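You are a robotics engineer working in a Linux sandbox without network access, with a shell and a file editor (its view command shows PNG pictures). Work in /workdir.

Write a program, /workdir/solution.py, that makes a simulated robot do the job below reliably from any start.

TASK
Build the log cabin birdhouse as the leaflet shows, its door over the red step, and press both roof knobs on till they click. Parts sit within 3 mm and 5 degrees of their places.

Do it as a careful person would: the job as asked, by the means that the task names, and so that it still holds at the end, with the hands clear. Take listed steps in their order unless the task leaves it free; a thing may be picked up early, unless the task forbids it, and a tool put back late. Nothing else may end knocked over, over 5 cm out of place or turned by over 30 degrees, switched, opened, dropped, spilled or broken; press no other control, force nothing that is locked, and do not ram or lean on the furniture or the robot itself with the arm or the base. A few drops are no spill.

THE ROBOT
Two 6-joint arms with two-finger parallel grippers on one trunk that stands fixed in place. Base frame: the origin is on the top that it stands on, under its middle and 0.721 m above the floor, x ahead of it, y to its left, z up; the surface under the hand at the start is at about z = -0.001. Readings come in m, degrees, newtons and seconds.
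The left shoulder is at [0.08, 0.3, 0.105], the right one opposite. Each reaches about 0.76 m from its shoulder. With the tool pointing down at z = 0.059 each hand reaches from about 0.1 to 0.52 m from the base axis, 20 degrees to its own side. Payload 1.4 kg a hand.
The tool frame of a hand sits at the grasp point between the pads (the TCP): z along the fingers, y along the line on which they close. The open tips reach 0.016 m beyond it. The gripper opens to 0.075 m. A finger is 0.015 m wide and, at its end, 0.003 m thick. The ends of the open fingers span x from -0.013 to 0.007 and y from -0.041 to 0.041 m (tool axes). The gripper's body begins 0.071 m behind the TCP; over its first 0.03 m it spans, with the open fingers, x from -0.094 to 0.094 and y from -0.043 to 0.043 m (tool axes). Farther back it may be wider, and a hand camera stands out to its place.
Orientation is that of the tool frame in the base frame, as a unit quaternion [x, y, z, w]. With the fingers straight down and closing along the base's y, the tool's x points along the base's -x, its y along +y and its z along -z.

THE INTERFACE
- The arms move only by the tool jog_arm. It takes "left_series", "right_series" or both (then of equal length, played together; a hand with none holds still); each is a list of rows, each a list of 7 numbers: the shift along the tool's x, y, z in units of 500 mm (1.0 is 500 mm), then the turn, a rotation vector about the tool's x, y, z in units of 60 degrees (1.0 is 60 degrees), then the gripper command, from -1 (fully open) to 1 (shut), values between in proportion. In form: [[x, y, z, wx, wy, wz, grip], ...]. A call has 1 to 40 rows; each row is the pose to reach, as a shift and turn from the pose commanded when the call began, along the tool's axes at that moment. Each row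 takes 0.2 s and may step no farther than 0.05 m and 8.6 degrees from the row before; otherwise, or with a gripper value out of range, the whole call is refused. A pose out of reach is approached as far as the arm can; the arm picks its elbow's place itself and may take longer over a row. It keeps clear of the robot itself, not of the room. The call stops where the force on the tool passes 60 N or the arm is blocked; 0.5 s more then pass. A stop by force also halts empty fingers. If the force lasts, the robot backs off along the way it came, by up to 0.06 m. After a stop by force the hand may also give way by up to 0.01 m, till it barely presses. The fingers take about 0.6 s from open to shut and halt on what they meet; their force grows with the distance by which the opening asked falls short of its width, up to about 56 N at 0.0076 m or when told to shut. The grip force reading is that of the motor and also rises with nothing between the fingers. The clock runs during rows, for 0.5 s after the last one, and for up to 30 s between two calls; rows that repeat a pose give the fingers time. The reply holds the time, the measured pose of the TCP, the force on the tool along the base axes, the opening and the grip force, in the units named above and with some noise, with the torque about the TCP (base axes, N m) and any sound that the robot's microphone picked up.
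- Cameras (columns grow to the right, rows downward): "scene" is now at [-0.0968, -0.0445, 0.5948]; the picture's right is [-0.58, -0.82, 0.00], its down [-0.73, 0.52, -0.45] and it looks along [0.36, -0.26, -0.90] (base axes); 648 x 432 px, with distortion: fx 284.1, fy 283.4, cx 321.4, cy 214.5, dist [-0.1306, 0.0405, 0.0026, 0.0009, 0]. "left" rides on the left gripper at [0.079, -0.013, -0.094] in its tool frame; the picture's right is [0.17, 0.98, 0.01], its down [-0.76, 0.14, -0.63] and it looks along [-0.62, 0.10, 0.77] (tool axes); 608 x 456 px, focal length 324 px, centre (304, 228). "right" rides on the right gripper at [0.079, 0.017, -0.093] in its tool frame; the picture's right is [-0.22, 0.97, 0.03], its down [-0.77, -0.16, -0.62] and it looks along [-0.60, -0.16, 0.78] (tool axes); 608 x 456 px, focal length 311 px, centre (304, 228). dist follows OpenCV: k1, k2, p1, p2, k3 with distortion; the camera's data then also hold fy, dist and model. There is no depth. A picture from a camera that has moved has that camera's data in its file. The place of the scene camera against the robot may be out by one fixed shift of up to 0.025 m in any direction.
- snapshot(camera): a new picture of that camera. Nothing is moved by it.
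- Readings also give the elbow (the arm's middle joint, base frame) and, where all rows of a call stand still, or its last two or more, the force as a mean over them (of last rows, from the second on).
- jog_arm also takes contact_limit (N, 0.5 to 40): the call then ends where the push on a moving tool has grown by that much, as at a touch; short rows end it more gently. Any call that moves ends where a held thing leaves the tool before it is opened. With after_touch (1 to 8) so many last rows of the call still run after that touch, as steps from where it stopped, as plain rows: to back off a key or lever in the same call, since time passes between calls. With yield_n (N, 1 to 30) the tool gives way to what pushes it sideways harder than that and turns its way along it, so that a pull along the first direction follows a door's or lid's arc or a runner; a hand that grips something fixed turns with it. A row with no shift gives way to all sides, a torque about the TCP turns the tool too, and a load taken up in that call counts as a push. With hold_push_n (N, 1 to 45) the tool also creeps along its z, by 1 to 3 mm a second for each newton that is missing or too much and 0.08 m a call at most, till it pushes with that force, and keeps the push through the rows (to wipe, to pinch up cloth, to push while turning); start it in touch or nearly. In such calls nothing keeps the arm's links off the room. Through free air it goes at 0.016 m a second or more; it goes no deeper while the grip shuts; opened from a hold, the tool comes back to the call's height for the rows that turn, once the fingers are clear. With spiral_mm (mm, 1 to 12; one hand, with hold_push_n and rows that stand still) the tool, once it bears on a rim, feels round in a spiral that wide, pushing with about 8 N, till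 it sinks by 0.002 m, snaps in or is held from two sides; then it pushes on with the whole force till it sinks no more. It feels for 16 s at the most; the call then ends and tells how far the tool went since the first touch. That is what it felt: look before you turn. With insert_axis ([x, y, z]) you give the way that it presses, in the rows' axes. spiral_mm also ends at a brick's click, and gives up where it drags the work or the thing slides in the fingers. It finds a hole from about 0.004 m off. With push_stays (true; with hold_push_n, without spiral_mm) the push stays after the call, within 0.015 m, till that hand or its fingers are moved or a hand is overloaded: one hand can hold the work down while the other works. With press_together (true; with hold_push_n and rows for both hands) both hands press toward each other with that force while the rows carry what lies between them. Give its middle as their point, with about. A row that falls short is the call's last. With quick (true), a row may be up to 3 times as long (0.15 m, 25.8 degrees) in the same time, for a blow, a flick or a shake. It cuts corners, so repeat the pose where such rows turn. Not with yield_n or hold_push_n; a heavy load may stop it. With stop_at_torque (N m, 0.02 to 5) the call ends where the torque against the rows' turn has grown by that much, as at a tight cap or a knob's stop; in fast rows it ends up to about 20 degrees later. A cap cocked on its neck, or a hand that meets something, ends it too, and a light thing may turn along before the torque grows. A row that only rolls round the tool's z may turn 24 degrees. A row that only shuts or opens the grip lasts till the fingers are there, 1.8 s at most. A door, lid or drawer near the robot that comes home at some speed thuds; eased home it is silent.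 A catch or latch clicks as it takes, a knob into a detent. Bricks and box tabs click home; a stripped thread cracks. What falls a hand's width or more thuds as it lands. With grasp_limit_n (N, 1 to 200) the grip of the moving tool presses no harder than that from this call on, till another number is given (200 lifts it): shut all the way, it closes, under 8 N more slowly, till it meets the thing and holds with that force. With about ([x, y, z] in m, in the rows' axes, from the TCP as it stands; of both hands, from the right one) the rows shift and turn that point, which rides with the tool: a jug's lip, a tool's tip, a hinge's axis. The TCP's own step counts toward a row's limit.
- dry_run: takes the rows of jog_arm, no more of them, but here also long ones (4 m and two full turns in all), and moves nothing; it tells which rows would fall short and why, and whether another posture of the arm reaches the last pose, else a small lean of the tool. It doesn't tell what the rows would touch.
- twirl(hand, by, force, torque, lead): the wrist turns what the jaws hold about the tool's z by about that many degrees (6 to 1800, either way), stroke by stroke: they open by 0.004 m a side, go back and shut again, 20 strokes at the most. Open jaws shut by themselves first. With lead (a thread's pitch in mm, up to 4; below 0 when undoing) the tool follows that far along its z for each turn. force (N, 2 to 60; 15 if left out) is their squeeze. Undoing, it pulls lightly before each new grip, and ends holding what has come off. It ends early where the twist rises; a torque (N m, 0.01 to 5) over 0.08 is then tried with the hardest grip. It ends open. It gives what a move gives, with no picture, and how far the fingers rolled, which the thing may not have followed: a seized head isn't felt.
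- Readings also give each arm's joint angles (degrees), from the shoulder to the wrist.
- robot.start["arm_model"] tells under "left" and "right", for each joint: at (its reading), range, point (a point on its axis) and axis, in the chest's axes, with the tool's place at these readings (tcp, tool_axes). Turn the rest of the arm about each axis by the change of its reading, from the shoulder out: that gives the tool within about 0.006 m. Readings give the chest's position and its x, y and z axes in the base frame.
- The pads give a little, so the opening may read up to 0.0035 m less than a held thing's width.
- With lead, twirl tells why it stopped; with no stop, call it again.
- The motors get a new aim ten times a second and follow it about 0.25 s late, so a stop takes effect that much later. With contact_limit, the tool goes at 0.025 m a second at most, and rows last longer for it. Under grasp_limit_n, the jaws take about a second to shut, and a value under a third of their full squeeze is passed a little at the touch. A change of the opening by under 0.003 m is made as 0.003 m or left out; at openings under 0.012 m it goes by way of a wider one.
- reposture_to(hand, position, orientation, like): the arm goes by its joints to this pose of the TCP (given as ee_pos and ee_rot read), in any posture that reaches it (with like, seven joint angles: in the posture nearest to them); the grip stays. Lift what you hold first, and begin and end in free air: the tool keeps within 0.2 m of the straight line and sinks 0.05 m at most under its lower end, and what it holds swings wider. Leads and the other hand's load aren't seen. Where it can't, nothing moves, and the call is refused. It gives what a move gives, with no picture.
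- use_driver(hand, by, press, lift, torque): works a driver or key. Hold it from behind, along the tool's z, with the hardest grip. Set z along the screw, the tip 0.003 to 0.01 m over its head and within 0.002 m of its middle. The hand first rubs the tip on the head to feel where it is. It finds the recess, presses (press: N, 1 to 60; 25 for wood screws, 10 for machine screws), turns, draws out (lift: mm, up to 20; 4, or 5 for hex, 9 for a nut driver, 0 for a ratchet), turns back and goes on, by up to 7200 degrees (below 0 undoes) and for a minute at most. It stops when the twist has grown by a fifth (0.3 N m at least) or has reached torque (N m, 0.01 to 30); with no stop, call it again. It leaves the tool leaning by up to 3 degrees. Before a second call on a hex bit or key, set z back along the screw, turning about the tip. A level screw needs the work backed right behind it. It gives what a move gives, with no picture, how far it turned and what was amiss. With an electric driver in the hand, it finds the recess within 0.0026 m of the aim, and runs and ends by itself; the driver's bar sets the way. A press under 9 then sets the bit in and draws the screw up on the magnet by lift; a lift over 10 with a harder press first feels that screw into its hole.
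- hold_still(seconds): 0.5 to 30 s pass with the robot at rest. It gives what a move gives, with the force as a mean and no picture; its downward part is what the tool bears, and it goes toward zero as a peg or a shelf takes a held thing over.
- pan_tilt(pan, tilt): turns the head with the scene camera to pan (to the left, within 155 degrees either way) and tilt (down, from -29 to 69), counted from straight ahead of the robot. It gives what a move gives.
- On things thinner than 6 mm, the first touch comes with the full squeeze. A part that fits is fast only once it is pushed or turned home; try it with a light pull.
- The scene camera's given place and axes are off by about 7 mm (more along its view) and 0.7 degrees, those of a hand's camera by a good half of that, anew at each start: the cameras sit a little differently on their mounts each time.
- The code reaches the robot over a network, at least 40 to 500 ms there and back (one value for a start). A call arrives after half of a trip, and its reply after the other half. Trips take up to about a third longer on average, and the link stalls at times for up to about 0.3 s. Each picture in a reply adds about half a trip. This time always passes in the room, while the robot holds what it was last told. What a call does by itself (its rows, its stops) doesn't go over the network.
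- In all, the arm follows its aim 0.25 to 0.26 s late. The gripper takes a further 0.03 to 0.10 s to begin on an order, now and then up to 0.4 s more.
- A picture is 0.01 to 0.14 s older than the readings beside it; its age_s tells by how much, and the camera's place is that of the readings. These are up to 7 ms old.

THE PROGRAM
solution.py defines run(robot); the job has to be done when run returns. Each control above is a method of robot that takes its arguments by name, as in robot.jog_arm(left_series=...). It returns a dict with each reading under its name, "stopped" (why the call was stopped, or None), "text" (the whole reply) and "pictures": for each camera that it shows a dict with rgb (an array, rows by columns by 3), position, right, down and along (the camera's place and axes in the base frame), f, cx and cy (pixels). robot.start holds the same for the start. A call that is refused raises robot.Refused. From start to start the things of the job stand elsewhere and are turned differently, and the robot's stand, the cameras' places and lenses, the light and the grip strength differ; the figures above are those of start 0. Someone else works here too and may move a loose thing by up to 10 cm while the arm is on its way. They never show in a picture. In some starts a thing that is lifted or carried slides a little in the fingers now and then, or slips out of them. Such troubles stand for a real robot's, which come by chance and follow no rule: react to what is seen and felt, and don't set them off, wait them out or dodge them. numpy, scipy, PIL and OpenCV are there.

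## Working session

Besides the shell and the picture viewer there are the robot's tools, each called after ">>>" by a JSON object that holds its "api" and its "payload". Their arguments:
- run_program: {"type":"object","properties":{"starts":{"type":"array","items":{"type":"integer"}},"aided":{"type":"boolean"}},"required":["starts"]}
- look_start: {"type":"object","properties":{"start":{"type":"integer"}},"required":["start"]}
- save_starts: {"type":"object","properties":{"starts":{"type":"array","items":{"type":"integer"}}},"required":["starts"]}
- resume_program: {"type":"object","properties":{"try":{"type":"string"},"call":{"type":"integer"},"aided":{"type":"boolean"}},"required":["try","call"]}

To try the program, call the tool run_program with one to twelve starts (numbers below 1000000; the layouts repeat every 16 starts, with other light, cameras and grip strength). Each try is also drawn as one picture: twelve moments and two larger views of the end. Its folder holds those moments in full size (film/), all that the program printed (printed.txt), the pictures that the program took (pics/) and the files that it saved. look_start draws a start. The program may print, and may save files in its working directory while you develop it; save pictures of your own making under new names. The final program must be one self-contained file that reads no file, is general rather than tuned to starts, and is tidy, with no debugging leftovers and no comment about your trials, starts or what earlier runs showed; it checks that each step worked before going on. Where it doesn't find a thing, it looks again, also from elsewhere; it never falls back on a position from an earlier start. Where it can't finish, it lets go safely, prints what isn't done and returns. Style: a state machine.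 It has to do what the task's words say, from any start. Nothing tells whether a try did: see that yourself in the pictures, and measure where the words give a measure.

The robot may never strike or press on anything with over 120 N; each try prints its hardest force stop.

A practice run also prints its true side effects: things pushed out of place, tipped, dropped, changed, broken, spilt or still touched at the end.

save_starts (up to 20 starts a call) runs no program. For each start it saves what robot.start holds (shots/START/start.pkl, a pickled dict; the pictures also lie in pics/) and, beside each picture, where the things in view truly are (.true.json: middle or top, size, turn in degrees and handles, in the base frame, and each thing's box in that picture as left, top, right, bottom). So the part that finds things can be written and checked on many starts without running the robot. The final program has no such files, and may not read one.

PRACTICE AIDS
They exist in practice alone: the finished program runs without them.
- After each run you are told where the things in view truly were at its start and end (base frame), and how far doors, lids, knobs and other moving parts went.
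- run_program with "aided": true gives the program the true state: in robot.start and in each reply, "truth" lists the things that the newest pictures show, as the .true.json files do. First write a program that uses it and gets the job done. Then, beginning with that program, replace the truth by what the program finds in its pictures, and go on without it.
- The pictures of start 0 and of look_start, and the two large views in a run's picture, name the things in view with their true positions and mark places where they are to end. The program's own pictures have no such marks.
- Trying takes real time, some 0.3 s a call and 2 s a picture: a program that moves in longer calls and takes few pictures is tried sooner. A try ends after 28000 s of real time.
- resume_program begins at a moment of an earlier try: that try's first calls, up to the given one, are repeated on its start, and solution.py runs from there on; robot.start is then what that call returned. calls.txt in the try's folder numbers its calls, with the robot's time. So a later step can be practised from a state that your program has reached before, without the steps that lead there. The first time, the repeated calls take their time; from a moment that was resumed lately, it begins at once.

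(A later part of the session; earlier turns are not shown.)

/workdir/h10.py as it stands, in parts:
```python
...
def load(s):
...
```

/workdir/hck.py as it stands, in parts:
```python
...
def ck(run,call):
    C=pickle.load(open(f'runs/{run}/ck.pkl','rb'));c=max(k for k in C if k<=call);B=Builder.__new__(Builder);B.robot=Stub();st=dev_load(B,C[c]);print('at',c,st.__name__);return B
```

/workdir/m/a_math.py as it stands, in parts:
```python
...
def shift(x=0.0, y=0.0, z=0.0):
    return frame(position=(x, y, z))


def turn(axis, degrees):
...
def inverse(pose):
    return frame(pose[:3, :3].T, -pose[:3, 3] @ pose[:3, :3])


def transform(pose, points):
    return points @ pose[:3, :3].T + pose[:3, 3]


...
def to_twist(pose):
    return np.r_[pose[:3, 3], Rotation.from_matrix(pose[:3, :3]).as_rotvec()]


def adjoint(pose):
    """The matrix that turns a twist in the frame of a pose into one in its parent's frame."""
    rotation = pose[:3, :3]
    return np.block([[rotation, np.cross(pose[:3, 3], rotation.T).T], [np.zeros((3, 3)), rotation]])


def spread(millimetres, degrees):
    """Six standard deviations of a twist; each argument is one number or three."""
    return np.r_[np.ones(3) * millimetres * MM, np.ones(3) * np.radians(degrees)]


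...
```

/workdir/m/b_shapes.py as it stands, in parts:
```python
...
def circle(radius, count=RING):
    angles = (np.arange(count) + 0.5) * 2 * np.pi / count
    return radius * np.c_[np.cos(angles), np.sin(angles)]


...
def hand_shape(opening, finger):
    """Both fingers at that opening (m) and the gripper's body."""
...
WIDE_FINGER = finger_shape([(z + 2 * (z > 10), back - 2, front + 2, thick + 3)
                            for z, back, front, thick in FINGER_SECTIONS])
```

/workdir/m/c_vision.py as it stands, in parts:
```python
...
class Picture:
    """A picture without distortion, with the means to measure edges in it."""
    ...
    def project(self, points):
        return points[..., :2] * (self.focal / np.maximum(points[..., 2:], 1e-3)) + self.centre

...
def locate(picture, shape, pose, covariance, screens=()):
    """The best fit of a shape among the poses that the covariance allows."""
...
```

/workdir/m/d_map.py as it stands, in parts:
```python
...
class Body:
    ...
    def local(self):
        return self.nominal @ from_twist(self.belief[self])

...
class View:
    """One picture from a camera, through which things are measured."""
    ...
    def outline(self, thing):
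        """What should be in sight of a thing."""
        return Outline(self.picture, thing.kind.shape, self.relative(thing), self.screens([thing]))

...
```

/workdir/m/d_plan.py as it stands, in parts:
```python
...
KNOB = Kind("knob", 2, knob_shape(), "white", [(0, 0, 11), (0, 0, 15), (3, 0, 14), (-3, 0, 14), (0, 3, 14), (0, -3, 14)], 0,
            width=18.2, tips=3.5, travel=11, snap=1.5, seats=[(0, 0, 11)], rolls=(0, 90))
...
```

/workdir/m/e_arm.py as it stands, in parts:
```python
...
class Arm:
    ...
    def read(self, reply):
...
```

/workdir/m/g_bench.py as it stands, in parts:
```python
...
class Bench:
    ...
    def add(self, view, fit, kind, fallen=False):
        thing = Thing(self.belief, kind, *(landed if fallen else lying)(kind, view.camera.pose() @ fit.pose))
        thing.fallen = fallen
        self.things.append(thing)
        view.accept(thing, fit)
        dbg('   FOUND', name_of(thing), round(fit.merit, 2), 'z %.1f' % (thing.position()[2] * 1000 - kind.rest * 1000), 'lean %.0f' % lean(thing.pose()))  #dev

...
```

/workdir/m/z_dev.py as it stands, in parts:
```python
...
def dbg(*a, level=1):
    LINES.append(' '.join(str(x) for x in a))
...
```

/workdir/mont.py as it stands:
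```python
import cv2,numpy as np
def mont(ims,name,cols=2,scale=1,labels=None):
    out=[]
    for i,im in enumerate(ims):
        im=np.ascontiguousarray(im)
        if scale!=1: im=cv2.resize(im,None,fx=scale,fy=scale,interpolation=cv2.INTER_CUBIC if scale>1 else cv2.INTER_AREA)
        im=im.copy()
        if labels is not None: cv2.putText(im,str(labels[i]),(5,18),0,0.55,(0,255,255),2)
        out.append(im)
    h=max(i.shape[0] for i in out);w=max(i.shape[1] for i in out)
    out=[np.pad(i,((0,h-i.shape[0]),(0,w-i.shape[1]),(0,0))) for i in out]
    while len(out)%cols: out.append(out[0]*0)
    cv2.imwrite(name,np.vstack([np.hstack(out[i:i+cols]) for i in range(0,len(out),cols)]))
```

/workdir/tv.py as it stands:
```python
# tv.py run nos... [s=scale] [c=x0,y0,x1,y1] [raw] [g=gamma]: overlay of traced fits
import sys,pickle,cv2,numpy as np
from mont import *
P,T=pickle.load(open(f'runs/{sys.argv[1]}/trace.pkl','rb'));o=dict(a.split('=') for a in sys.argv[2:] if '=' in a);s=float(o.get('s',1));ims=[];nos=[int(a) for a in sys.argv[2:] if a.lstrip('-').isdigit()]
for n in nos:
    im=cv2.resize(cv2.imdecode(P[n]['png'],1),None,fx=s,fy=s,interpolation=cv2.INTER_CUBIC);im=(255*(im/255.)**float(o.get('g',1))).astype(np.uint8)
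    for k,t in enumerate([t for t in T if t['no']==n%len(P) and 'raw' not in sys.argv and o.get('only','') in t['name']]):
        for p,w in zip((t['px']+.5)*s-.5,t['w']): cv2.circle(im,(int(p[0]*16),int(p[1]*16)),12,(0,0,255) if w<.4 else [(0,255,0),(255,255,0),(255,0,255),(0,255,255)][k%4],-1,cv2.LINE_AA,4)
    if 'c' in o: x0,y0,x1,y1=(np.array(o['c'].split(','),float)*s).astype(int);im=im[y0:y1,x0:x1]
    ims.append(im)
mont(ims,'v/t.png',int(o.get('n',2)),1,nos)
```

View /workdir/v/t.png

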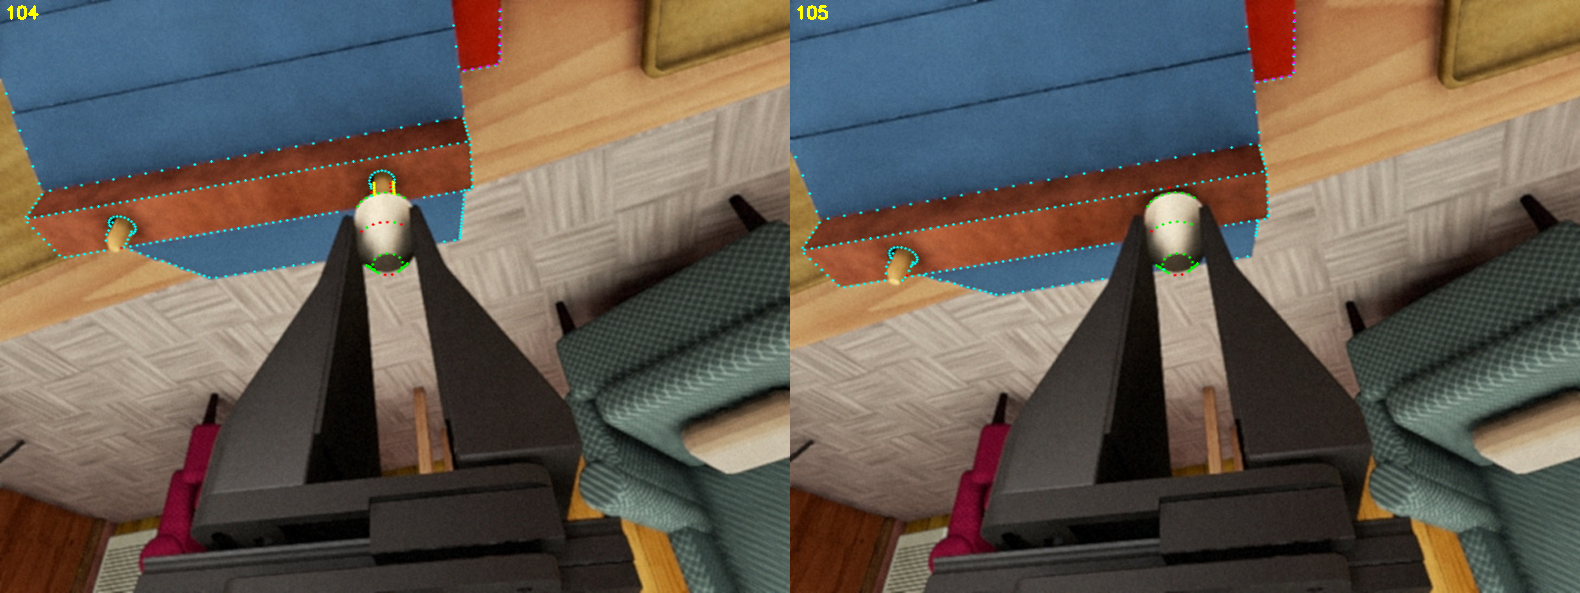

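```bash
cd /workdir; python tv.py 019_start65 103 104 105 s=5 c=245,115,345,225 n=3; cp v/t.png v/t1.png; python tv.py 019_start65 103 104 105 s=5 c=245,115,345,225 n=3 raw; python -c "
import cv2,numpy as np
cv2.imwrite('v/t.png',np.vstack([cv2.imread('v/t1.png'),cv2.imread('v/t.png')]))"
cat > tk.py <<'E'
import sys,re,glob,numpy as np
def arr(l): return [np.array(x.split(),float) for x in re.findall(r'\[([-\d\. e+]+)\]',l)]
for d in sorted(sum([glob.glob(f'runs/{a}*') for a in sys.argv[1:]],[])):
    L=open(d+'/dbg.txt').read().splitlines();on=False;out=[]
    for l in L:
        s=l.strip()
        if s.startswith('plan'): pl=s
        if s.startswith('width') : on='knob' in pl;tot=np.zeros(6);w=s.split()[1]
        if on and s.startswith('fit') and 'knob@' in s and arr(s)[1][1]<.5 and arr(s)[1][0]>.7: tot+=arr(s)[0]
        if on and s.startswith('SEEN'):
            on=False;out.append('p%s w%s %s z%.1f'%(pl.split(']')[1].split()[0],w[3:],tot[[0,2,3,4]].round(1),arr(s)[0][2]))
    print(d[5:],' | '.join(out))
E
python tk.py 016 019
```

```text
016_start49 
016_start50 p14 w166 [-0.1 -0.7  0.  -0.2] z1.0 | p14 w166 [-1.1  0.   0.2 -0.4] z0.9
016_start52 p14 w17 [0.1 0.5 0.  0.7] z1.9 | p21 w168 [0.3 1.7 0.2 0. ] z2.1
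016_start54 p14 w17 [0.6 0.7 0.2 1.7] z1.3 | p21 w17 [-2.  -0.7 -0.3 -0.7] z0.4
016_start55 p14 w169 [ 0.2 -0.1 -0.2  0.4] z0.2 | p14 w166 [-0.4  0.8 -0.1  0.8] z1.2
016_start56 p7 w165 [-0.9  0.5 -0.5  0.7] z0.9 | p14 w165 [-1.6 -1.7  0.   1.7] z1.0
016_start57 p14 w169 [-0.3 -0.9  0.6  0. ] z0.7 | p14 w169 [-2.  -0.8 -0.4  0.4] z1.0
016_start58 
016_start59 p14 w164 [-1.3 -0.1  0.  -1.4] z0.5 | p14 w164 [-1.  -0.2 -0.3 -0.9] z1.1
016_start61 p7 w17 [ 0.  -0.  -0.5 -0.8] z0.4 | p14 w167 [-0.4 -1.1 -0.1 -0.9] z0.8
016_start62 p14 w164 [ 0.2  0.2  0.  -0.7] z0.9 | p7 w168 [ 1.5  0.4  0.1 -0.6] z0.8
016_start63 p0 w164 [-1.4 -0.4 -0.1 -0.8] z0.9 | p7 w164 [-0.9  0.3  0.3  1.1] z1.0
019_start64 p14 w165 [-2.9 -2.  -0.4  1.7] z0.2 | p21 w162 [-2.1 -2.  -0.3 -0.7] z0.9
019_start65 p7 w162 [1.2 1.5 1.  3.1] z5.1 | p7 w162 [0.4 0.3 0.3 3.2] z5.3 | p7 w162 [ 0.1 -0.9  1.1  2.8] z5.6 | p7 w162 [ 0.2 -0.6  0.8  2.8] z6.1 | p7 w162 [-0.4 -1.4  1.   2.4] z5.9 | p7 w162 [-0.6 -0.9  1.2  1.7] z5.6
019_start66 p14 w169 [-1.3  0.8 -0.6 -1.3] z-0.1 | p14 w17 [-1.6 -2.3 -0.1  0.3] z1.1
019_start67 p14 w168 [-1.1 -0.9 -0.1 -1.2] z0.6 | p14 w168 [ 0.4  1.5 -0.1 -0.1] z1.1
019_start68 p21 w166 [0.1 0.2 0.1 0.2] z3.0
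019_start69 p14 w168 [-0.5  0.9  0.4  0.2] z1.0 | p21 w168 [-2.1 -0.9 -0.3 -0.2] z0.6
019_start70 
019_start71 p14 w163 [-0.8 -0.9  0.1 -0.6] z1.4 | p14 w168 [-1.1 -2.  -0.5 -0.9] z1.3
019_start72 p14 w163 [0.7 3.9 1.1 3.1] z3.7 | p14 w163 [-2.2 -2.5 -0.5 -1.1] z0.8
019_start73 p14 w163 [-2.1  0.7  1.3 -3.7] z2.3 | p14 w169 [-1.7 -1.4  0.4 -0.6] z0.8
019_start74 p14 w168 [-0.6 -0.4 -0.7  0.6] z0.9 | p7 w163 [0.2 0.3 0.4 2.2] z1.6
019_start75 p14 w166 [-0.2 -1.5  0.5  0.3] z11.9 | p14 w17 [-0.7 -0.2  0.5 -0.2] z1.6
```

View /workdir/v/t.png

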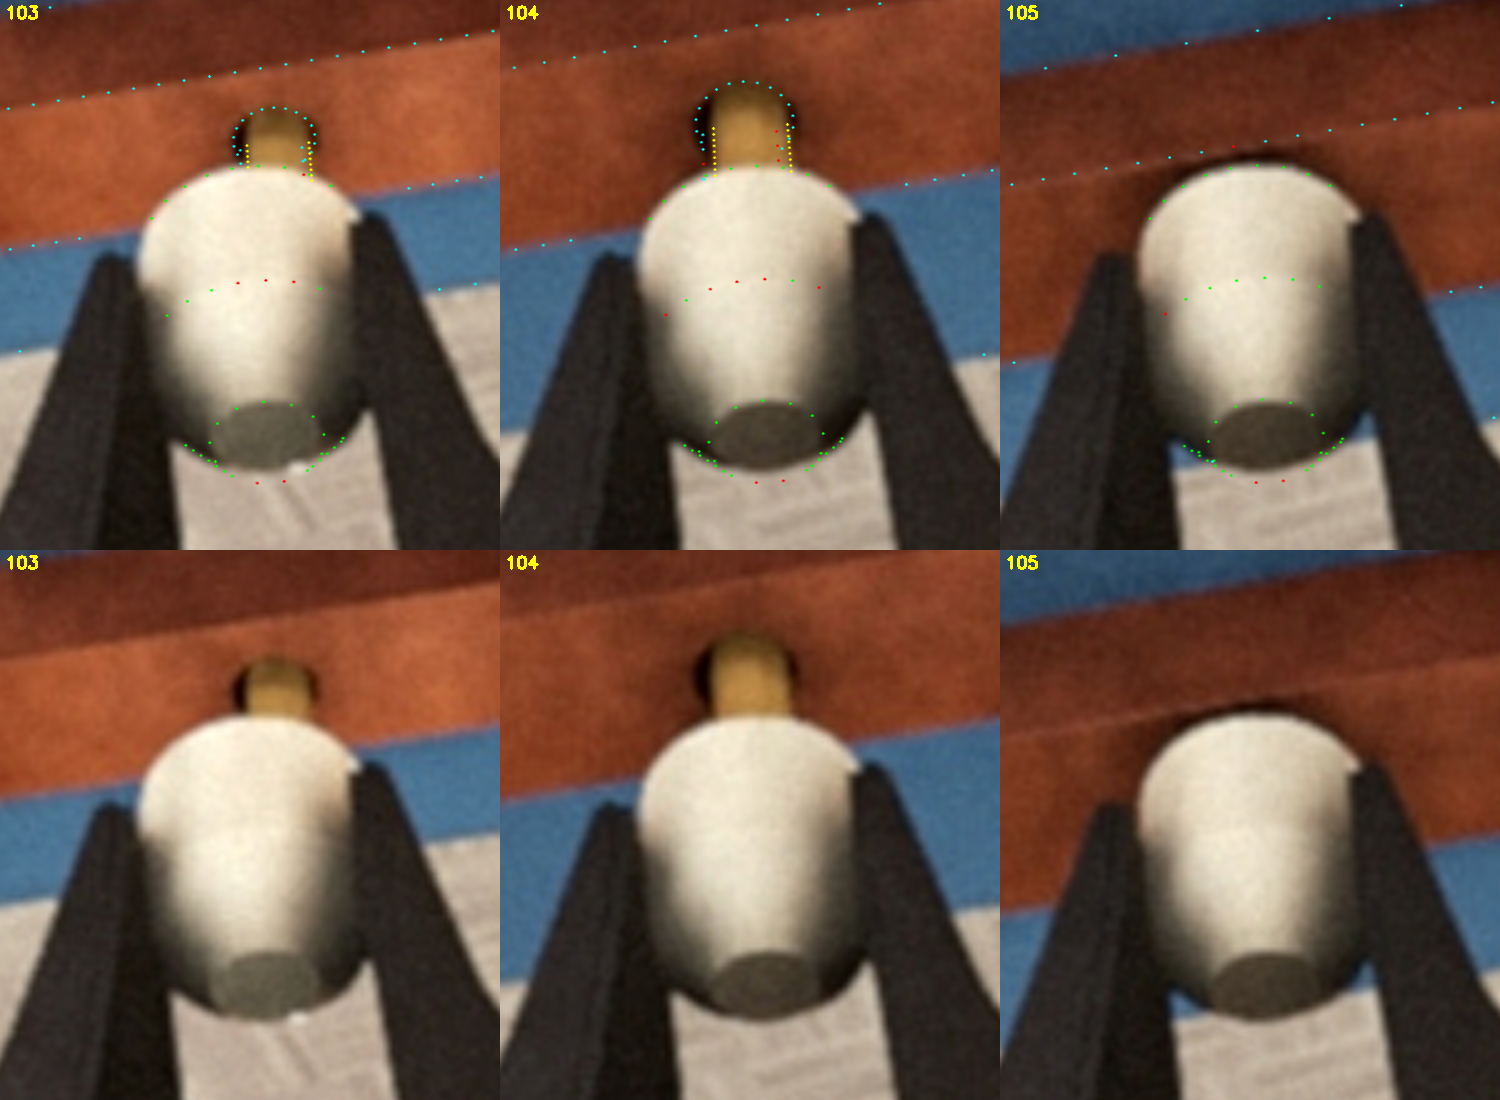

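```bash
cd /workdir; cat hck.py; cat > t50.py <<'E'
import sys,glob,pickle,re
from hck import *
def arr(l): return [np.array(x.split(),float) for x in re.findall(r'\[([-\d\. e+]+)\]',l)]
D=[]
for d in sorted(glob.glob('runs/019*')):
    run=d[5:];P,T=pickle.load(open(d+'/trace.pkl','rb'));L=open(d+'/dbg.txt').read().splitlines()
    seen=set()
    for i,l in enumerate(L):
        if l.startswith('== seat knob') and l.split()[3] not in seen:
            seen.add(l.split()[3]);b=ck(run,int(l.split()[-1]));b=b[0] if isinstance(b,tuple) else b
            arm=b.bench.right;part=arm.held
            no=int(next(x for x in L[i:] if 'fit' in x and 'knob@' in x).split()[1]);z=arr(next(x for x in L[i:] if 'SEEN' in x))[0][2]
            pose=S.inverse(arm.camera.local())@S.inverse(b.plan.grasp)
            D.append((run,z,[dict(P[n],rgb=cv2.imdecode(P[n]['png'],1)[:,:,::-1].copy()) for n in (no-1,no,no+1)],pose,S.inverse(arm.camera.local()),arm.opening))
pickle.dump(D,open('v/knobheld.pkl','wb'))
E
sed -i 's/^from hck import \*/from hck import *\nimport solution as S/' t50.py; python t50.py
```

```text
# load a checkpoint offline: B=ck(run,call)
__name__='x';exec(open('dv.py').read());exec(open('m/z_dev.py').read())
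class Stub:
    Refused=KeyError
    def dry_run(s,**k): return {'text':''}
def ck(run,call):
    C=pickle.load(open(f'runs/{run}/ck.pkl','rb'));c=max(k for k in C if k<=call);B=Builder.__new__(Builder);B.robot=Stub();st=dev_load(B,C[c]);print('at',c,st.__name__);return B
at 641 seat
at 760 seat
at 602 seat
at 607 seat
at 673 seat
at 676 seat
at 724 seat
at 601 seat
at 628 seat
at 676 seat
at 631 seat
at 678 seat
at 598 seat
at 676 seat
at 569 seat
at 625 seat
at 626 seat
at 739 seat
at 805 seat
at 864 seat
```

```bash
cd /workdir; cat > t51.py <<'E'
from hck import *
D=pickle.load(open('v/knobheld.pkl','rb'))
for run,z,pics,pose,tool,op in D:
    out=[]
    for data in pics:
        pic=Picture(data);scr=[(hand_shape(op-0.003,WIDE_FINGER),tool)]
        A=adjoint(inverse(pose)@tool@shift(z=0.009))*spread([2,.4,2],[1.5,9,.5]);cov=1.5*A@A.T+View.SLACK
        f=locate(pic,KNOB.shape,pose,cov,scr);t=to_twist(inverse(pose)@f.pose)*U
        sd=np.sqrt(np.diag(np.linalg.inv(f.information+np.linalg.inv(cov))))*U
        out.append('%5.1f %5.1f r%4.1f p%5.1f (%.1f) %.2f'%(t[0],t[2],t[3],t[4],sd[4],f.score))
    print(run[9:],'z%4.1f'%z,' | '.join(out))
E
python t51.py
```

```text
64 z 0.2  -2.0  -1.5 r 0.0 p  3.0 (2.5) 0.63 |  -1.7  -1.0 r 0.3 p  3.9 (2.4) 0.63 |  -1.5  -0.9 r 0.3 p  3.5 (2.4) 0.66
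64 z 0.9  -1.9  -0.6 r-0.0 p -0.5 (3.1) 0.62 |  -2.1  -0.7 r-0.3 p  0.2 (2.9) 0.65 |  -2.0  -0.6 r-0.3 p  0.4 (2.9) 0.69
65 z 5.1   1.0   0.4 r 0.6 p  3.1 (1.4) 0.73 |   0.7  -0.1 r 0.4 p  2.5 (1.5) 0.70 |   1.0   0.3 r 0.4 p  3.1 (1.4) 0.72
66 z-0.1  -0.5   1.1 r-0.3 p -1.6 (2.7) 0.70 |  -0.6   1.1 r-0.2 p -1.1 (2.5) 0.71 |  -0.4   1.3 r-0.3 p -0.8 (2.6) 0.72
66 z 1.1  -0.9  -1.4 r-0.2 p  1.6 (2.3) 0.70 |  -0.9  -1.5 r-0.2 p  1.3 (2.3) 0.70 |  -1.1  -1.7 r-0.2 p  1.1 (2.2) 0.73
67 z 0.6  -0.6   0.2 r 0.1 p -0.5 (2.4) 0.63 |  -0.9  -0.1 r 0.2 p -1.5 (2.5) 0.65 |  -1.2  -0.3 r-0.0 p -0.7 (2.4) 0.63
67 z 1.1   0.3   0.6 r-0.2 p -0.4 (2.3) 0.65 |   0.4   0.6 r 0.0 p -0.5 (2.3) 0.67 |   0.4   0.8 r-0.1 p  0.1 (2.2) 0.69
68 z 3.0  -0.6   0.5 r-0.0 p  0.5 (1.5) 0.65 |  -0.5   0.5 r 0.0 p  0.4 (1.6) 0.62 |  -0.6   0.5 r-0.0 p  0.5 (1.5) 0.64
69 z 1.0  -0.0   0.8 r 0.2 p -0.5 (2.3) 0.64 |  -0.3   0.6 r-0.3 p -0.7 (1.9) 0.72 |   0.2   1.2 r 0.2 p  0.7 (1.9) 0.71
69 z 0.6  -2.0   0.9 r-0.5 p  0.2 (2.3) 0.68 |  -1.6   1.3 r-0.2 p  0.6 (2.3) 0.70 |  -1.5   1.5 r-0.5 p  1.3 (2.0) 0.74
71 z 1.4  -0.9  -0.1 r 0.1 p -0.5 (2.3) 0.61 |  -0.9  -0.2 r-0.1 p -0.8 (2.3) 0.64 |  -0.7   0.2 r 0.0 p  0.4 (2.2) 0.65
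71 z 1.3  -0.0  -1.2 r-0.2 p  0.2 (2.0) 0.66 |  -0.1  -1.4 r 0.0 p -0.7 (2.2) 0.63 |   0.3  -1.1 r 0.0 p -0.2 (2.0) 0.69
72 z 3.7   0.4   3.0 r 0.9 p  3.2 (1.3) 0.68 |   0.3   2.5 r 0.7 p  2.7 (1.2) 0.71 |   0.4   2.7 r 0.7 p  2.4 (1.1) 0.78
72 z 0.8  -2.2   0.2 r-0.1 p  0.5 (2.0) 0.70 |  -2.2  -0.0 r-0.1 p -0.4 (2.0) 0.68 |  -2.3  -0.0 r-0.3 p -0.4 (2.0) 0.71
73 z 2.3  -1.3  -2.4 r-0.1 p -4.8 (2.3) 0.68 |  -1.2  -2.3 r 0.2 p -4.7 (2.2) 0.71 |  -1.3  -2.4 r-0.2 p -5.3 (2.2) 0.70
73 z 0.8  -0.4  -0.0 r 0.3 p  0.6 (2.2) 0.64 |  -0.9  -0.8 r 0.1 p -0.4 (2.1) 0.68 |  -0.9  -0.8 r 0.2 p -0.4 (2.0) 0.72
74 z 0.9   0.3  -1.3 r-0.4 p  1.9 (2.0) 0.72 |   0.6  -1.0 r 0.2 p  1.5 (2.1) 0.71 |   0.3  -1.5 r-0.4 p  1.4 (1.9) 0.75
74 z 1.6  -0.9   1.5 r 0.2 p  1.0 (2.1) 0.69 |  -0.6   2.0 r 0.2 p  1.5 (2.0) 0.71 |  -0.9   1.5 r-0.4 p  1.7 (1.9) 0.77
75 z11.9  -0.6  -2.9 r 0.4 p -0.5 (2.5) 0.67 |   1.3  -0.6 r 0.4 p  2.0 (2.4) 0.68 |   0.7  -1.3 r 0.1 p  1.8 (2.3) 0.72
75 z 1.6   1.1  -0.8 r 0.1 p -0.3 (2.5) 0.68 |   1.1  -0.9 r 0.2 p -0.3 (2.5) 0.68 |   1.3  -0.8 r 0.4 p -0.5 (2.6) 0.67
```

```bash
cd /workdir; cat > t52.py <<'E'
from hck import *
from mont import *
D=pickle.load(open('v/knobheld.pkl','rb'));ims=[];names=[]
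for k in (2,7,12,14,3,8,17,13):
    run,z,pics,pose,tool,op=D[k];data=pics[0];pic=Picture(data);scr=[(hand_shape(op-0.003,WIDE_FINGER),tool)]
    piv=inverse(pose)@tool@shift(z=0.009);A=adjoint(piv)*spread([2,.4,2],[1.5,2,.5]);cov=1.5*A@A.T+View.SLACK;fs=[]
    for p in range(-15,16,5):
        f=locate(pic,KNOB.shape,pose@piv@turn(Y,p)@inverse(piv),cov,scr);fs.append(f)
    print(run[9:],z,' '.join('%5.1f:%.2f/%.2f'%(to_twist(inverse(pose)@f.pose)[4]*57.3,f.score,np.sqrt(np.average(f.errors**2,weights=f.weights))) for f in fs))
    f=fs[3];c=pic.project(transform(pose,np.array([0,0,.01]))).astype(int);s=6
    im=cv2.resize(data['rgb'][c[1]-42:c[1]+42,c[0]-32:c[0]+32,::-1],None,fx=s,fy=s,interpolation=cv2.INTER_CUBIC)
    for p in (pic.project(transform(f.pose,f.outline.points))-c+[32,42]+.5)*s-.5: cv2.circle(im,(int(p[0]),int(p[1])),1,(0,255,0),-1)
    ims.append(im);names.append(run[9:]+' %.1f'%z)
mont(ims,'v/t.png',4,1,names)
E
python t52.py
```

```text
65 5.1  11.1:0.66/0.60   9.7:0.72/0.46   3.9:0.73/0.53   2.1:0.72/0.55  -4.1:0.64/0.44  -8.6:0.63/0.60 -12.3:0.55/0.78
68 3.0  14.6:0.46/0.66  11.7:0.49/0.76   1.8:0.62/0.38   0.4:0.65/0.33  -1.2:0.65/0.39  -3.0:0.62/0.65 -14.1:0.54/0.69
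72 3.7  14.3:0.37/0.63   4.8:0.66/0.56   3.6:0.68/0.47   2.4:0.67/0.55   0.6:0.60/0.72  -9.6:0.58/0.51 -12.3:0.55/0.57
73 2.3  13.5:0.63/0.66   7.9:0.58/0.62   4.6:0.65/0.52  -0.2:0.65/0.57  -5.0:0.69/0.60  -8.5:0.71/0.58 -11.9:0.68/0.67
66 -0.1  11.6:0.61/0.67   8.2:0.60/0.52   2.2:0.69/0.54  -0.7:0.70/0.35  -3.7:0.68/0.35  -7.3:0.65/0.56 -14.5:0.56/0.58
69 1.0  12.2:0.66/0.64   8.6:0.58/0.65   2.5:0.64/0.59  -0.2:0.64/0.54  -3.2:0.63/0.44  -9.1:0.60/0.49 -14.2:0.60/0.58
74 1.6  15.2:0.58/0.51   6.3:0.67/0.67   3.1:0.70/0.56   0.6:0.69/0.44  -3.1:0.68/0.55  -6.8:0.60/0.74 -14.9:0.62/0.62
72 0.8  12.2:0.61/0.55   9.0:0.61/0.64   2.9:0.68/0.60   0.2:0.69/0.52  -2.8:0.68/0.44  -9.0:0.59/0.53 -14.8:0.60/0.59
```

View /workdir/v/t.png

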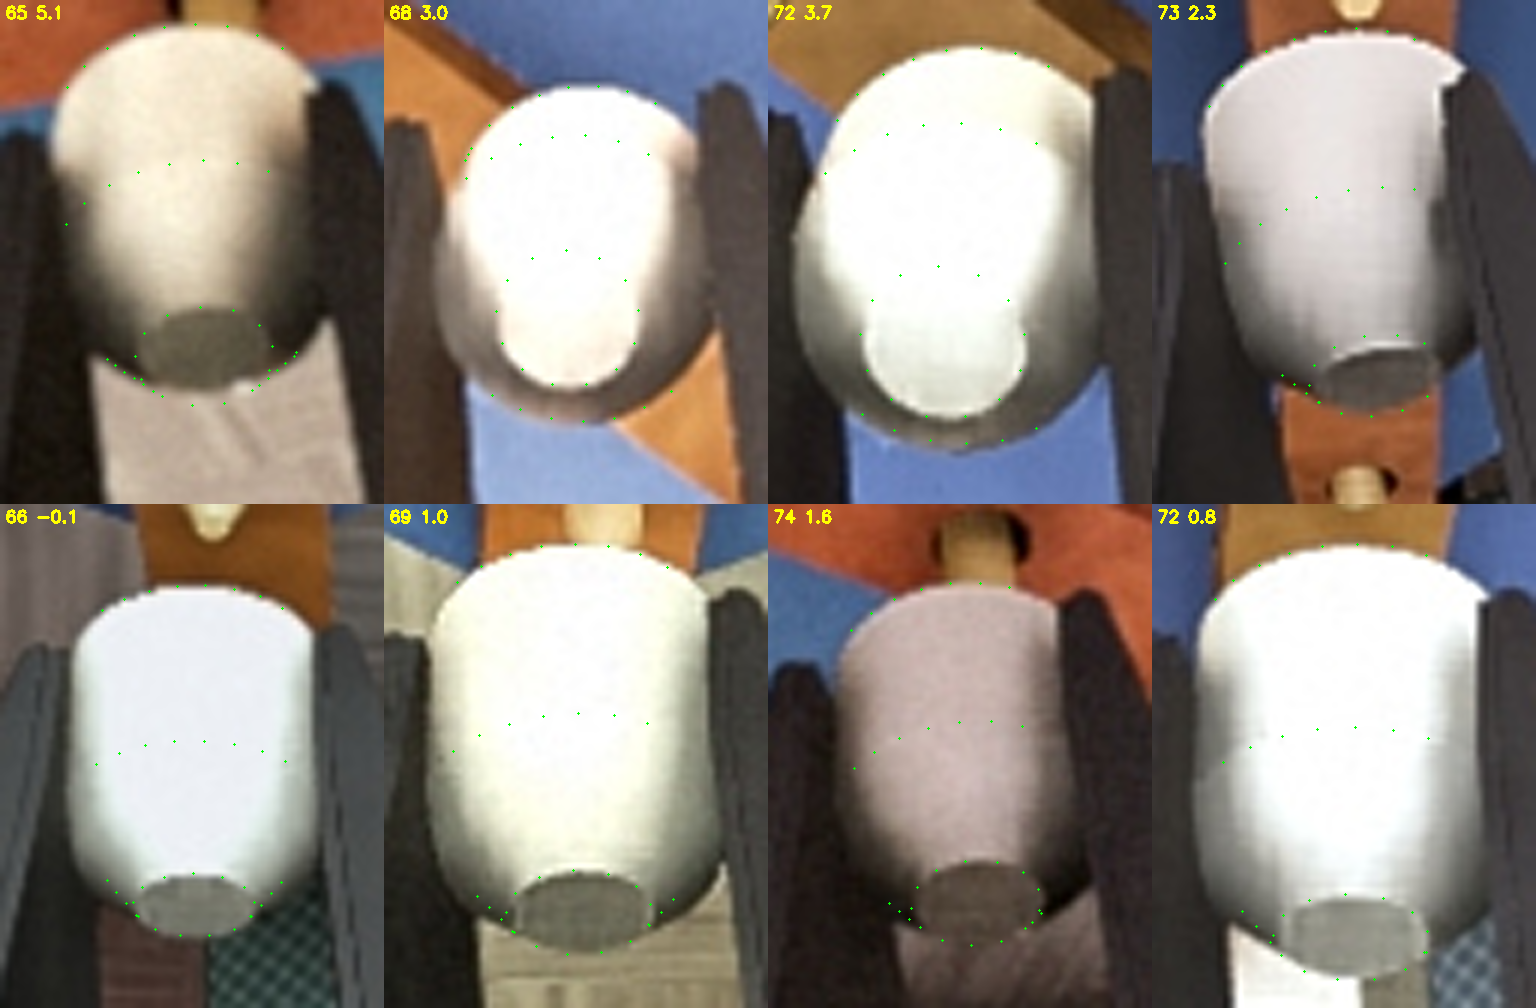

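```bash
cd /workdir; awk '/== check knob 1/{c++} c>=1' runs/019_start68/dbg.txt | grep -v -e settle -e eased | head -44 | cut -c1-170; echo; awk '/== check knob 1/{c++} c>=1' runs/019_start73/dbg.txt | grep -v -e settle -e eased -e floor@ | grep -e '==' -e '!!' -e knob@ -e touch -e 'pushed 57' -e 'pushed 22' -e SAID -e TRUTH -e ERRORS| head -70 | cut -c1-190
```

```text
== check knob 1 t=1008 call 615
   MOVING [ 0.8 -0.3  0.6]
     fit 114 floor@261,-439 n=346 sc=0.71 m=0.54 [-0.4  2.3 -0.5  0.6  0.1 -0.1] sd [1.5 1.5 0.8 0.3 0.3 0.5]
     fit 114 floor@261,-439 n=0 sc=0.00 m=0.00 [0. 0. 0. 0. 0. 0.] sd [1.1 1.1 0.7 0.2 0.2 0.4]
     fit 114 gable@241,-479 n=0 sc=0.00 m=0.00 [0. 0. 0. 0. 0. 0.] sd [2.2 2.  0.8 0.8 0.3 1.1]
     fit 114 knob@240,-478 n=75 sc=0.61 m=0.57 [ 1.9  0.   3.1  0.  -0.1  0.1] sd [1.8 1.7 2.1 3.  1.5 1.1]
   PLACED [0.  0.6 2. ] vs nominal [ 1.2 -0.1  2.   0.1 -0.1 -0. ]
     fit 114 knob@241,-480 n=75 sc=0.60 m=0.53 [-0.2  0.4  1.   0.1 -0.1 -0. ] sd [1.  1.  0.7 1.  0.3 0.6]
   WALL [[0.8, -0.0], [0.6, 0.0], [1.2, -0.7]]
   TRUTH {'door gable': [0.4, -0.5, -0.5], 'plain gable': [0.5, -0.1, -0.5], 'roof': [-0.3, 1.0, 0.0]}
== choose knob 2 t=1010 call 619
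== press knob 2 t=1010 call 619
     fit 115 floor@262,-439 n=299 sc=0.77 m=0.67 [ 0.3  0.2 -0.5 -0.1 -0.2 -0.2] sd [1.4 1.4 0.7 0.3 0.3 0.5]
     fit 115 floor@262,-439 n=0 sc=0.00 m=0.00 [0. 0. 0. 0. 0. 0.] sd [1.  1.  0.7 0.2 0.2 0.4]
     fit 115 knob@241,-480 n=56 sc=0.58 m=0.37 [-0.1  0.2  1.  -0.5 -0.   0. ] sd [1.2 1.2 0.9 1.  0.3 0.6]
!! SETBACK a knob isn't on its peg
== recover knob 2 t=1018 call 623
== choose knob 2 t=1021 call 624
== press knob 2 t=1021 call 624
     fit 116 floor@262,-439 n=286 sc=0.79 m=0.68 [ 0.2 -0.1 -0.6 -0.  -0.2 -0.4] sd [1.1 1.1 0.7 0.2 0.2 0.4]
     fit 116 floor@262,-439 n=0 sc=0.00 m=0.00 [0. 0. 0. 0. 0. 0.] sd [0.9 0.9 0.6 0.2 0.2 0.4]
     fit 116 knob@241,-480 n=47 sc=0.66 m=0.57 [-0.3 -0.2  1.  -0.5  0.  -0. ] sd [1.3 1.3 1.1 1.  0.3 0.6]
   touch [ 0.5 -0.4  0.5] [ 1.7 -1.5  1.8] lean 10.000000000000028 lead [-0.  -0.4 -0.  -0.1 -0.2  0. ]
   pushed 6 [-0.2  0.  -0.5] [ 1.3 -1.7  5.8] q [-44.3  -0.6  88.6  83.   91.5  -2.6]
   pushed 14 [ 0.2  0.4 -1.5] [-0.1 -0.5 12.4] q [-44.2  -0.5  88.7  82.9  91.4  -2.7]
   pushed 22 [ 0.3  0.4 -2.5] [-1.6  0.1 18.9] q [-44.1  -0.6  89.   82.7  91.4  -2.7]
   SAID heard: snap ['heard']
   pushed 28 [-0.5  0.7 -6.8] [ 0.3 -0.7 23.7] q [-44.3  -0.5  90.   82.2  91.4  -2.7]
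== choose knob 2 t=1047 call 640
!! SETBACK no knob can be reached
== recover knob 2 t=1047 call 640
== choose knob 2 t=1049 call 641
!! SETBACK no knob can be reached
== recover knob 2 t=1049 call 641
== choose knob 2 t=1051 call 642
!! SETBACK no knob can be reached
== recover knob 2 t=1051 call 642
== choose knob 2 t=1053 call 643
!! SETBACK no knob can be reached
== recover knob 2 t=1053 call 643
== choose knob 2 t=1055 call 644
!! SETBACK no knob can be reached
== recover knob 2 t=1055 call 644
== choose knob 2 t=1058 call 645

== check knob 1 t=785 call 589
     fit 105 knob@250,-269 n=82 sc=0.73 m=0.54 [ 2.  -1.2  3.5  2.7  0.1  0. ] sd [1.8 1.8 2.1 3.  1.5 1.1]
     fit 105 knob@250,-272 n=82 sc=0.67 m=0.48 [-0.6  0.4  1.2  0.4 -0.  -0. ] sd [1.  1.  0.7 1.  0.3 0.6]
   TRUTH {'door gable': [-0.5, -0.0, -0.5], 'plain gable': [0.9, 0.0, -0.5], 'roof': [-0.3, -0.0, 0.0]}
== choose knob 2 t=786 call 592
== press knob 2 t=786 call 592
     fit 106 knob@251,-271 n=66 sc=0.66 m=0.40 [-0.9 -0.4  0.6  0.3 -0.  -0. ] sd [0.7 0.9 0.8 0.9 0.3 0.6]
   touch [-0.1 -0.2  0.8] [ 1.1 -0.5  2.3] lean 10.000000000000028 lead [ 0.1 -0.1  0.1 -0.1  0.2 -0. ]
   pushed 22 [-1.2 -0.4 -3. ] [ 1.3  0.2 22.1] q [  7.6 -13.7 100.   83.5  89.4   0.7]
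   SAID heard: snap ['heard']
== choose knob 2 t=812 call 610
   plan right knob@249,100 1.46 240 [ 4.1  0.  20.1] 14 Plan tool 14 att 0 False
== approach knob 2 t=812 call 610
     fit 108 knob@249,100 n=83 sc=0.72 m=0.60 [ 1.3 -0.5  1.3  0.4 -0.2 -0.6] sd [0.9 0.9 0.8 0.5 0.5 4.3]
== grasp knob 2 t=817 call 614
== carry knob 2 t=826 call 622
     fit 109 knob@321,-274 n=31 sc=0.67 m=0.57 [-1.3 -0.1 -1.   0.3 -0.6  0. ] sd [2.  0.4 2.  1.5 1.8 0.5]
== seat knob 2 t=831 call 625
     fit 110 knob@342,-274 n=31 sc=0.68 m=0.59 [-0.2  0.2 -0.1 -0.1 -0.   0. ] sd [1.8 0.3 1.7 1.1 2.  0.5]
     fit 111 knob@342,-273 n=31 sc=0.68 m=0.59 [-0.2  0.1 -0.3  0.2 -0.   0. ] sd [1.  0.3 1.  1.1 1.7 0.6]
== release knob 2 t=839 call 632
== check knob 2 t=846 call 637
     fit 112 knob@341,-270 n=81 sc=0.72 m=0.54 [ 1.6 -0.7  3.2  2.1 -0.5 -0.1] sd [1.9 1.9 2.1 3.  1.5 1.1]
     fit 112 knob@342,-273 n=81 sc=0.66 m=0.46 [-1.5 -0.4  1.   0.3 -0.   0.2] sd [1.1 1.1 0.7 1.  0.3 0.7]
   TRUTH {'door gable': [-0.5, 1.0, -0.5], 'plain gable': [1.9, 1.0, -0.5], 'roof': [0.7, 1.0, 0.0]}
== choose  t=847 call 640
== press  t=847 call 640
     fit 113 knob@342,-272 n=62 sc=0.66 m=0.29 [ 1.  -0.3  0.3  0.1  0.  -0. ] sd [0.7 0.9 0.9 0.9 0.3 0.6]
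!! SETBACK a knob isn't on its peg
== recover  t=850 call 644
== choose  t=853 call 645
== press  t=853 call 645
     fit 114 knob@342,-273 n=64 sc=0.70 m=0.33 [-0.1 -0.4  0.3  0.2 -0.   0. ] sd [1.  1.1 1.1 0.9 0.3 0.6]
!! SETBACK a knob isn't on its peg
== recover  t=856 call 649
== choose  t=858 call 650
== press  t=858 call 650
     fit 115 knob@251,-270 n=64 sc=0.69 m=0.36 [ 0.1 -0.4  0.5  0.2 -0.  -0. ] sd [2.  1.9 1.  0.8 0.3 1. ]
   touch [ 0. -0.  0.] [2.  1.6 3.5] lean 10.000000000000028 lead [-0.  -0.4  0.2 -0.1  0.   0.1]
   pushed 22 [-1.1 -0.2 -2.4] [ 0.7  0.3 20.8] q [  7.6 -14.1 100.4  83.   89.    0.5]
   pushed 57 [-2.   0.2 -7.7] [-1.1  0.  54.5] q [  7.6 -14.4 101.9  82.1  88.9   0.8]
!! SETBACK a knob didn't click
== recover  t=897 call 677
== choose  t=899 call 678
== press  t=899 call 678
     fit 117 knob@251,-270 n=63 sc=0.70 m=0.42 [ 0.6 -0.   1.1  0.3 -0.   0. ] sd [1.4 1.5 1.1 0.8 0.3 1.1]
   touch [-0.7 -0.  -0.3] [ 0.2  0.2 -0.1] lean 10.000000000000028 lead [ 0.  -0.4  0.1 -0.1 -0.2 -0.4]
   pushed 22 [-0.8  0.1 -3.1] [ 0.1 -0.3 21.3] q [  7.6 -13.7 100.2  83.3  89.1  -0.1]
   pushed 57 [-2.1 -0.1 -8. ] [-1.   0.1 55. ] q [  7.5 -14.1 101.7  82.5  88.9  -0.2]
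!! SETBACK a knob didn't click
== recover  t=936 call 703
== choose  t=938 call 704
== press  t=938 call 704
     fit 119 knob@342,-273 n=54 sc=0.68 m=0.36 [ 0.4  0.4  0.5  0.2 -0.  -0.1] sd [1.9 1.8 1.3 0.9 0.3 0.9]
   touch [ 0.1 -0.1  1.1] [0.6 1.1 0.9] lean 10.000000000000028 lead [ 0.  -0.6  0.2 -0.2 -0.  -0.4]
   pushed 22 [-1.  -0.6 -3.3] [-1.  -0.3 19.4] q [ 4.3  5.2 82.8 81.1 89.4  0.3]
   SAID heard: snap ['heard']
== choose  t=960 call 719
== inspect  t=960 call 719
   TRUTH {'door gable': [-0.5, 2.0, -0.5], 'plain gable': [0.9, 2.0, -0.5], 'roof': [-0.3, 2.0, 0.0]}
     fit 122 knob@252,-270 n=24 sc=0.79 m=0.67 [ 0.2  0.7 -0.  -0.1  0.   0. ] sd [1.2 1.2 0.9 0.7 0.2 0.8]
     fit 122 knob@344,-273 n=79 sc=0.75 m=0.63 [-0.4 -0.9  0.4  0.5  0.   0. ] sd [1.1 1.  1.  0.8 0.2 0.8]
   TRUTH {'door gable': [-0.5, 2.0, -0.5], 'plain gable': [0.9, 2.0, -0.5], 'roof': [-0.3, 2.0, 0.0]}
     fit 123 knob@252,-270 n=39 sc=0.74 m=0.49 [-0.7  0.7 -0.4  0.  -0.1 -0.1] sd [0.8 0.6 0.8 0.7 0.2 0.8]
     fit 123 knob@343,-272 n=80 sc=0.76 m=0.67 [-0.5  0.2  0.3  0.1 -0.1  0.1] sd [0.7 0.8 0.7 0.8 0.2 0.7]
   TRUTH {'door gable': [-0.5, 2.0, -0.5], 'plain gable': [0.9, 2.0, -0.5], 'roof': [-0.3, 2.0, 0.0]}
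   ERRORS [np.float64(0.8), np.float64(0.7), np.float64(1.2), np.float64(0.9), np.float64(0.9), np.float64(1.3), np.float64(1.0), np.float64(1.6), np.float64(1.3), np.float64(2.1), np.float6
== finish  t=973 call 728
   TRUTH {'door gable': [-0.5, 2.0, -0.5], 'plain gable': [0.9, 2.0, -0.5], 'roof': [-0.3, 2.0, 0.0]}
   TRUTH {'door gable': [-0.5, 2.0, -0.5], 'plain gable': [0.9, 2.0, -0.5], 'roof': [-0.3, 2.0, 0.0]}
```

```bash
cd /workdir; for d in runs/016_start5[0246] runs/019_start6[4679]; do grep -A8 -e "== check knob" -e "== release knob" -e "== press" $d/dbg.txt | grep "fit.*knob@" | head -3 | cut -c1-90; done; python tv.py 019_start73 105 106 112 113 s=3 c=200,110,400,290 n=4 only=knob; cp v/t.png v/t1.png;  python tv.py 019_start68 114 115 116 117 s=3 c=200,110,400,290 n=4 only=knob; python -c "
import cv2,numpy as np
cv2.imwrite('v/t.png',cv2.resize(np.vstack([cv2.imread('v/t1.png'),cv2.imread('v/t.png')]),None,fx=.75,fy=.75,interpolation=cv2.INTER_AREA))"
```

```text
     fit 115 knob@383,-253 n=69 sc=0.62 m=0.46 [ 2.1  0.7  2.3 -0.5  0.3  0.1] sd [1.8 1.7
     fit 115 knob@383,-252 n=69 sc=0.60 m=0.45 [0.7 0.2 0.9 0.1 0.  0.1] sd [1.  1.  0.7 1
     fit 116 knob@384,-251 n=56 sc=0.72 m=0.56 [ 0.2  0.5  0.2 -0.4 -0.   0. ] sd [0.7 0.9
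     fit 120 knob@240,-480 n=70 sc=0.71 m=0.55 [-0.6 -0.3  2.3 -0.7 -0.4  0. ] sd [1.8 1.7
     fit 121 knob@241,-481 n=56 sc=0.70 m=0.59 [-0.3  0.1  0.7 -0.2 -0.  -0. ] sd [0.8 0.7
     fit 127 knob@284,-401 n=75 sc=0.78 m=0.70 [ 0.8  1.3  1.8  0.3  0.1 -0. ] sd [1.7 1.6
     fit 107 knob@298,-209 n=71 sc=0.75 m=0.58 [ 0.6 -0.6  2.3 -1.7  0.2  0. ] sd [1.8 1.7
     fit 108 knob@300,-208 n=54 sc=0.80 m=0.59 [-0.7  0.2  0.2 -0.6 -0.1 -0. ] sd [0.7 0.9
     fit 114 knob@211,-231 n=69 sc=0.77 m=0.70 [-0.2  0.1  2.1 -2.4 -0.4  0. ] sd [1.8 1.8
     fit 114 knob@287,-233 n=70 sc=0.73 m=0.60 [ 0.2 -0.1  2.1 -1.5 -0.4  0. ] sd [1.8 1.7
     fit 115 knob@287,-232 n=54 sc=0.78 m=0.63 [-0.2  0.1  0.3 -0.4  0.  -0. ] sd [0.7 0.9
     fit 124 knob@197,-242 n=68 sc=0.76 m=0.61 [ 0.1  0.8  1.7 -2.4 -0.3  0. ] sd [1.8 1.8
     fit 117 knob@299,-261 n=82 sc=0.67 m=0.43 [-1.   0.5  3.3 -0.7 -0.3  0. ] sd [1.8 1.7
     fit 117 knob@302,-261 n=82 sc=0.63 m=0.38 [-0.   1.   0.9  0.1 -0.   0. ] sd [1.  1. 
     fit 118 knob@301,-261 n=60 sc=0.64 m=0.47 [-0.1  0.9  1.1  0.   0.1  0. ] sd [0.7 0.9
     fit 108 knob@382,-251 n=81 sc=0.70 m=0.47 [-1.6  0.7  2.5 -1.1  0.1 -0. ] sd [1.8 1.8
     fit 108 knob@383,-252 n=81 sc=0.69 m=0.46 [-0.1 -0.1  1.1 -0.1  0.   0. ] sd [1.  1. 
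     fit 109 knob@383,-252 n=58 sc=0.65 m=0.49 [-0.   0.6  0.6  0.   0.1  0. ] sd [0.7 0.9
     fit 116 knob@358,-293 n=82 sc=0.65 m=0.41 [-1.   1.2  3.1 -0.7 -0.4  0. ] sd [1.8 1.7
     fit 116 knob@358,-294 n=82 sc=0.62 m=0.40 [ 0.4 -0.1  1.5  0.1 -0.   0.1] sd [1.  1. 
     fit 117 knob@358,-294 n=62 sc=0.65 m=0.45 [ 0.6  0.5  0.1 -0.3  0.1  0. ] sd [0.7 0.9
     fit 113 knob@375,-217 n=82 sc=0.69 m=0.42 [-1.3  1.6  3.5 -1.4  0.1 -0. ] sd [1.8 1.7
     fit 113 knob@375,-218 n=82 sc=0.65 m=0.41 [-0.2  0.2  1.6 -0.   0.  -0. ] sd [1.  1. 
     fit 114 knob@375,-218 n=63 sc=0.68 m=0.47 [-0.3  1.2  0.6 -0.2  0.1 -0. ] sd [0.7 0.9
```

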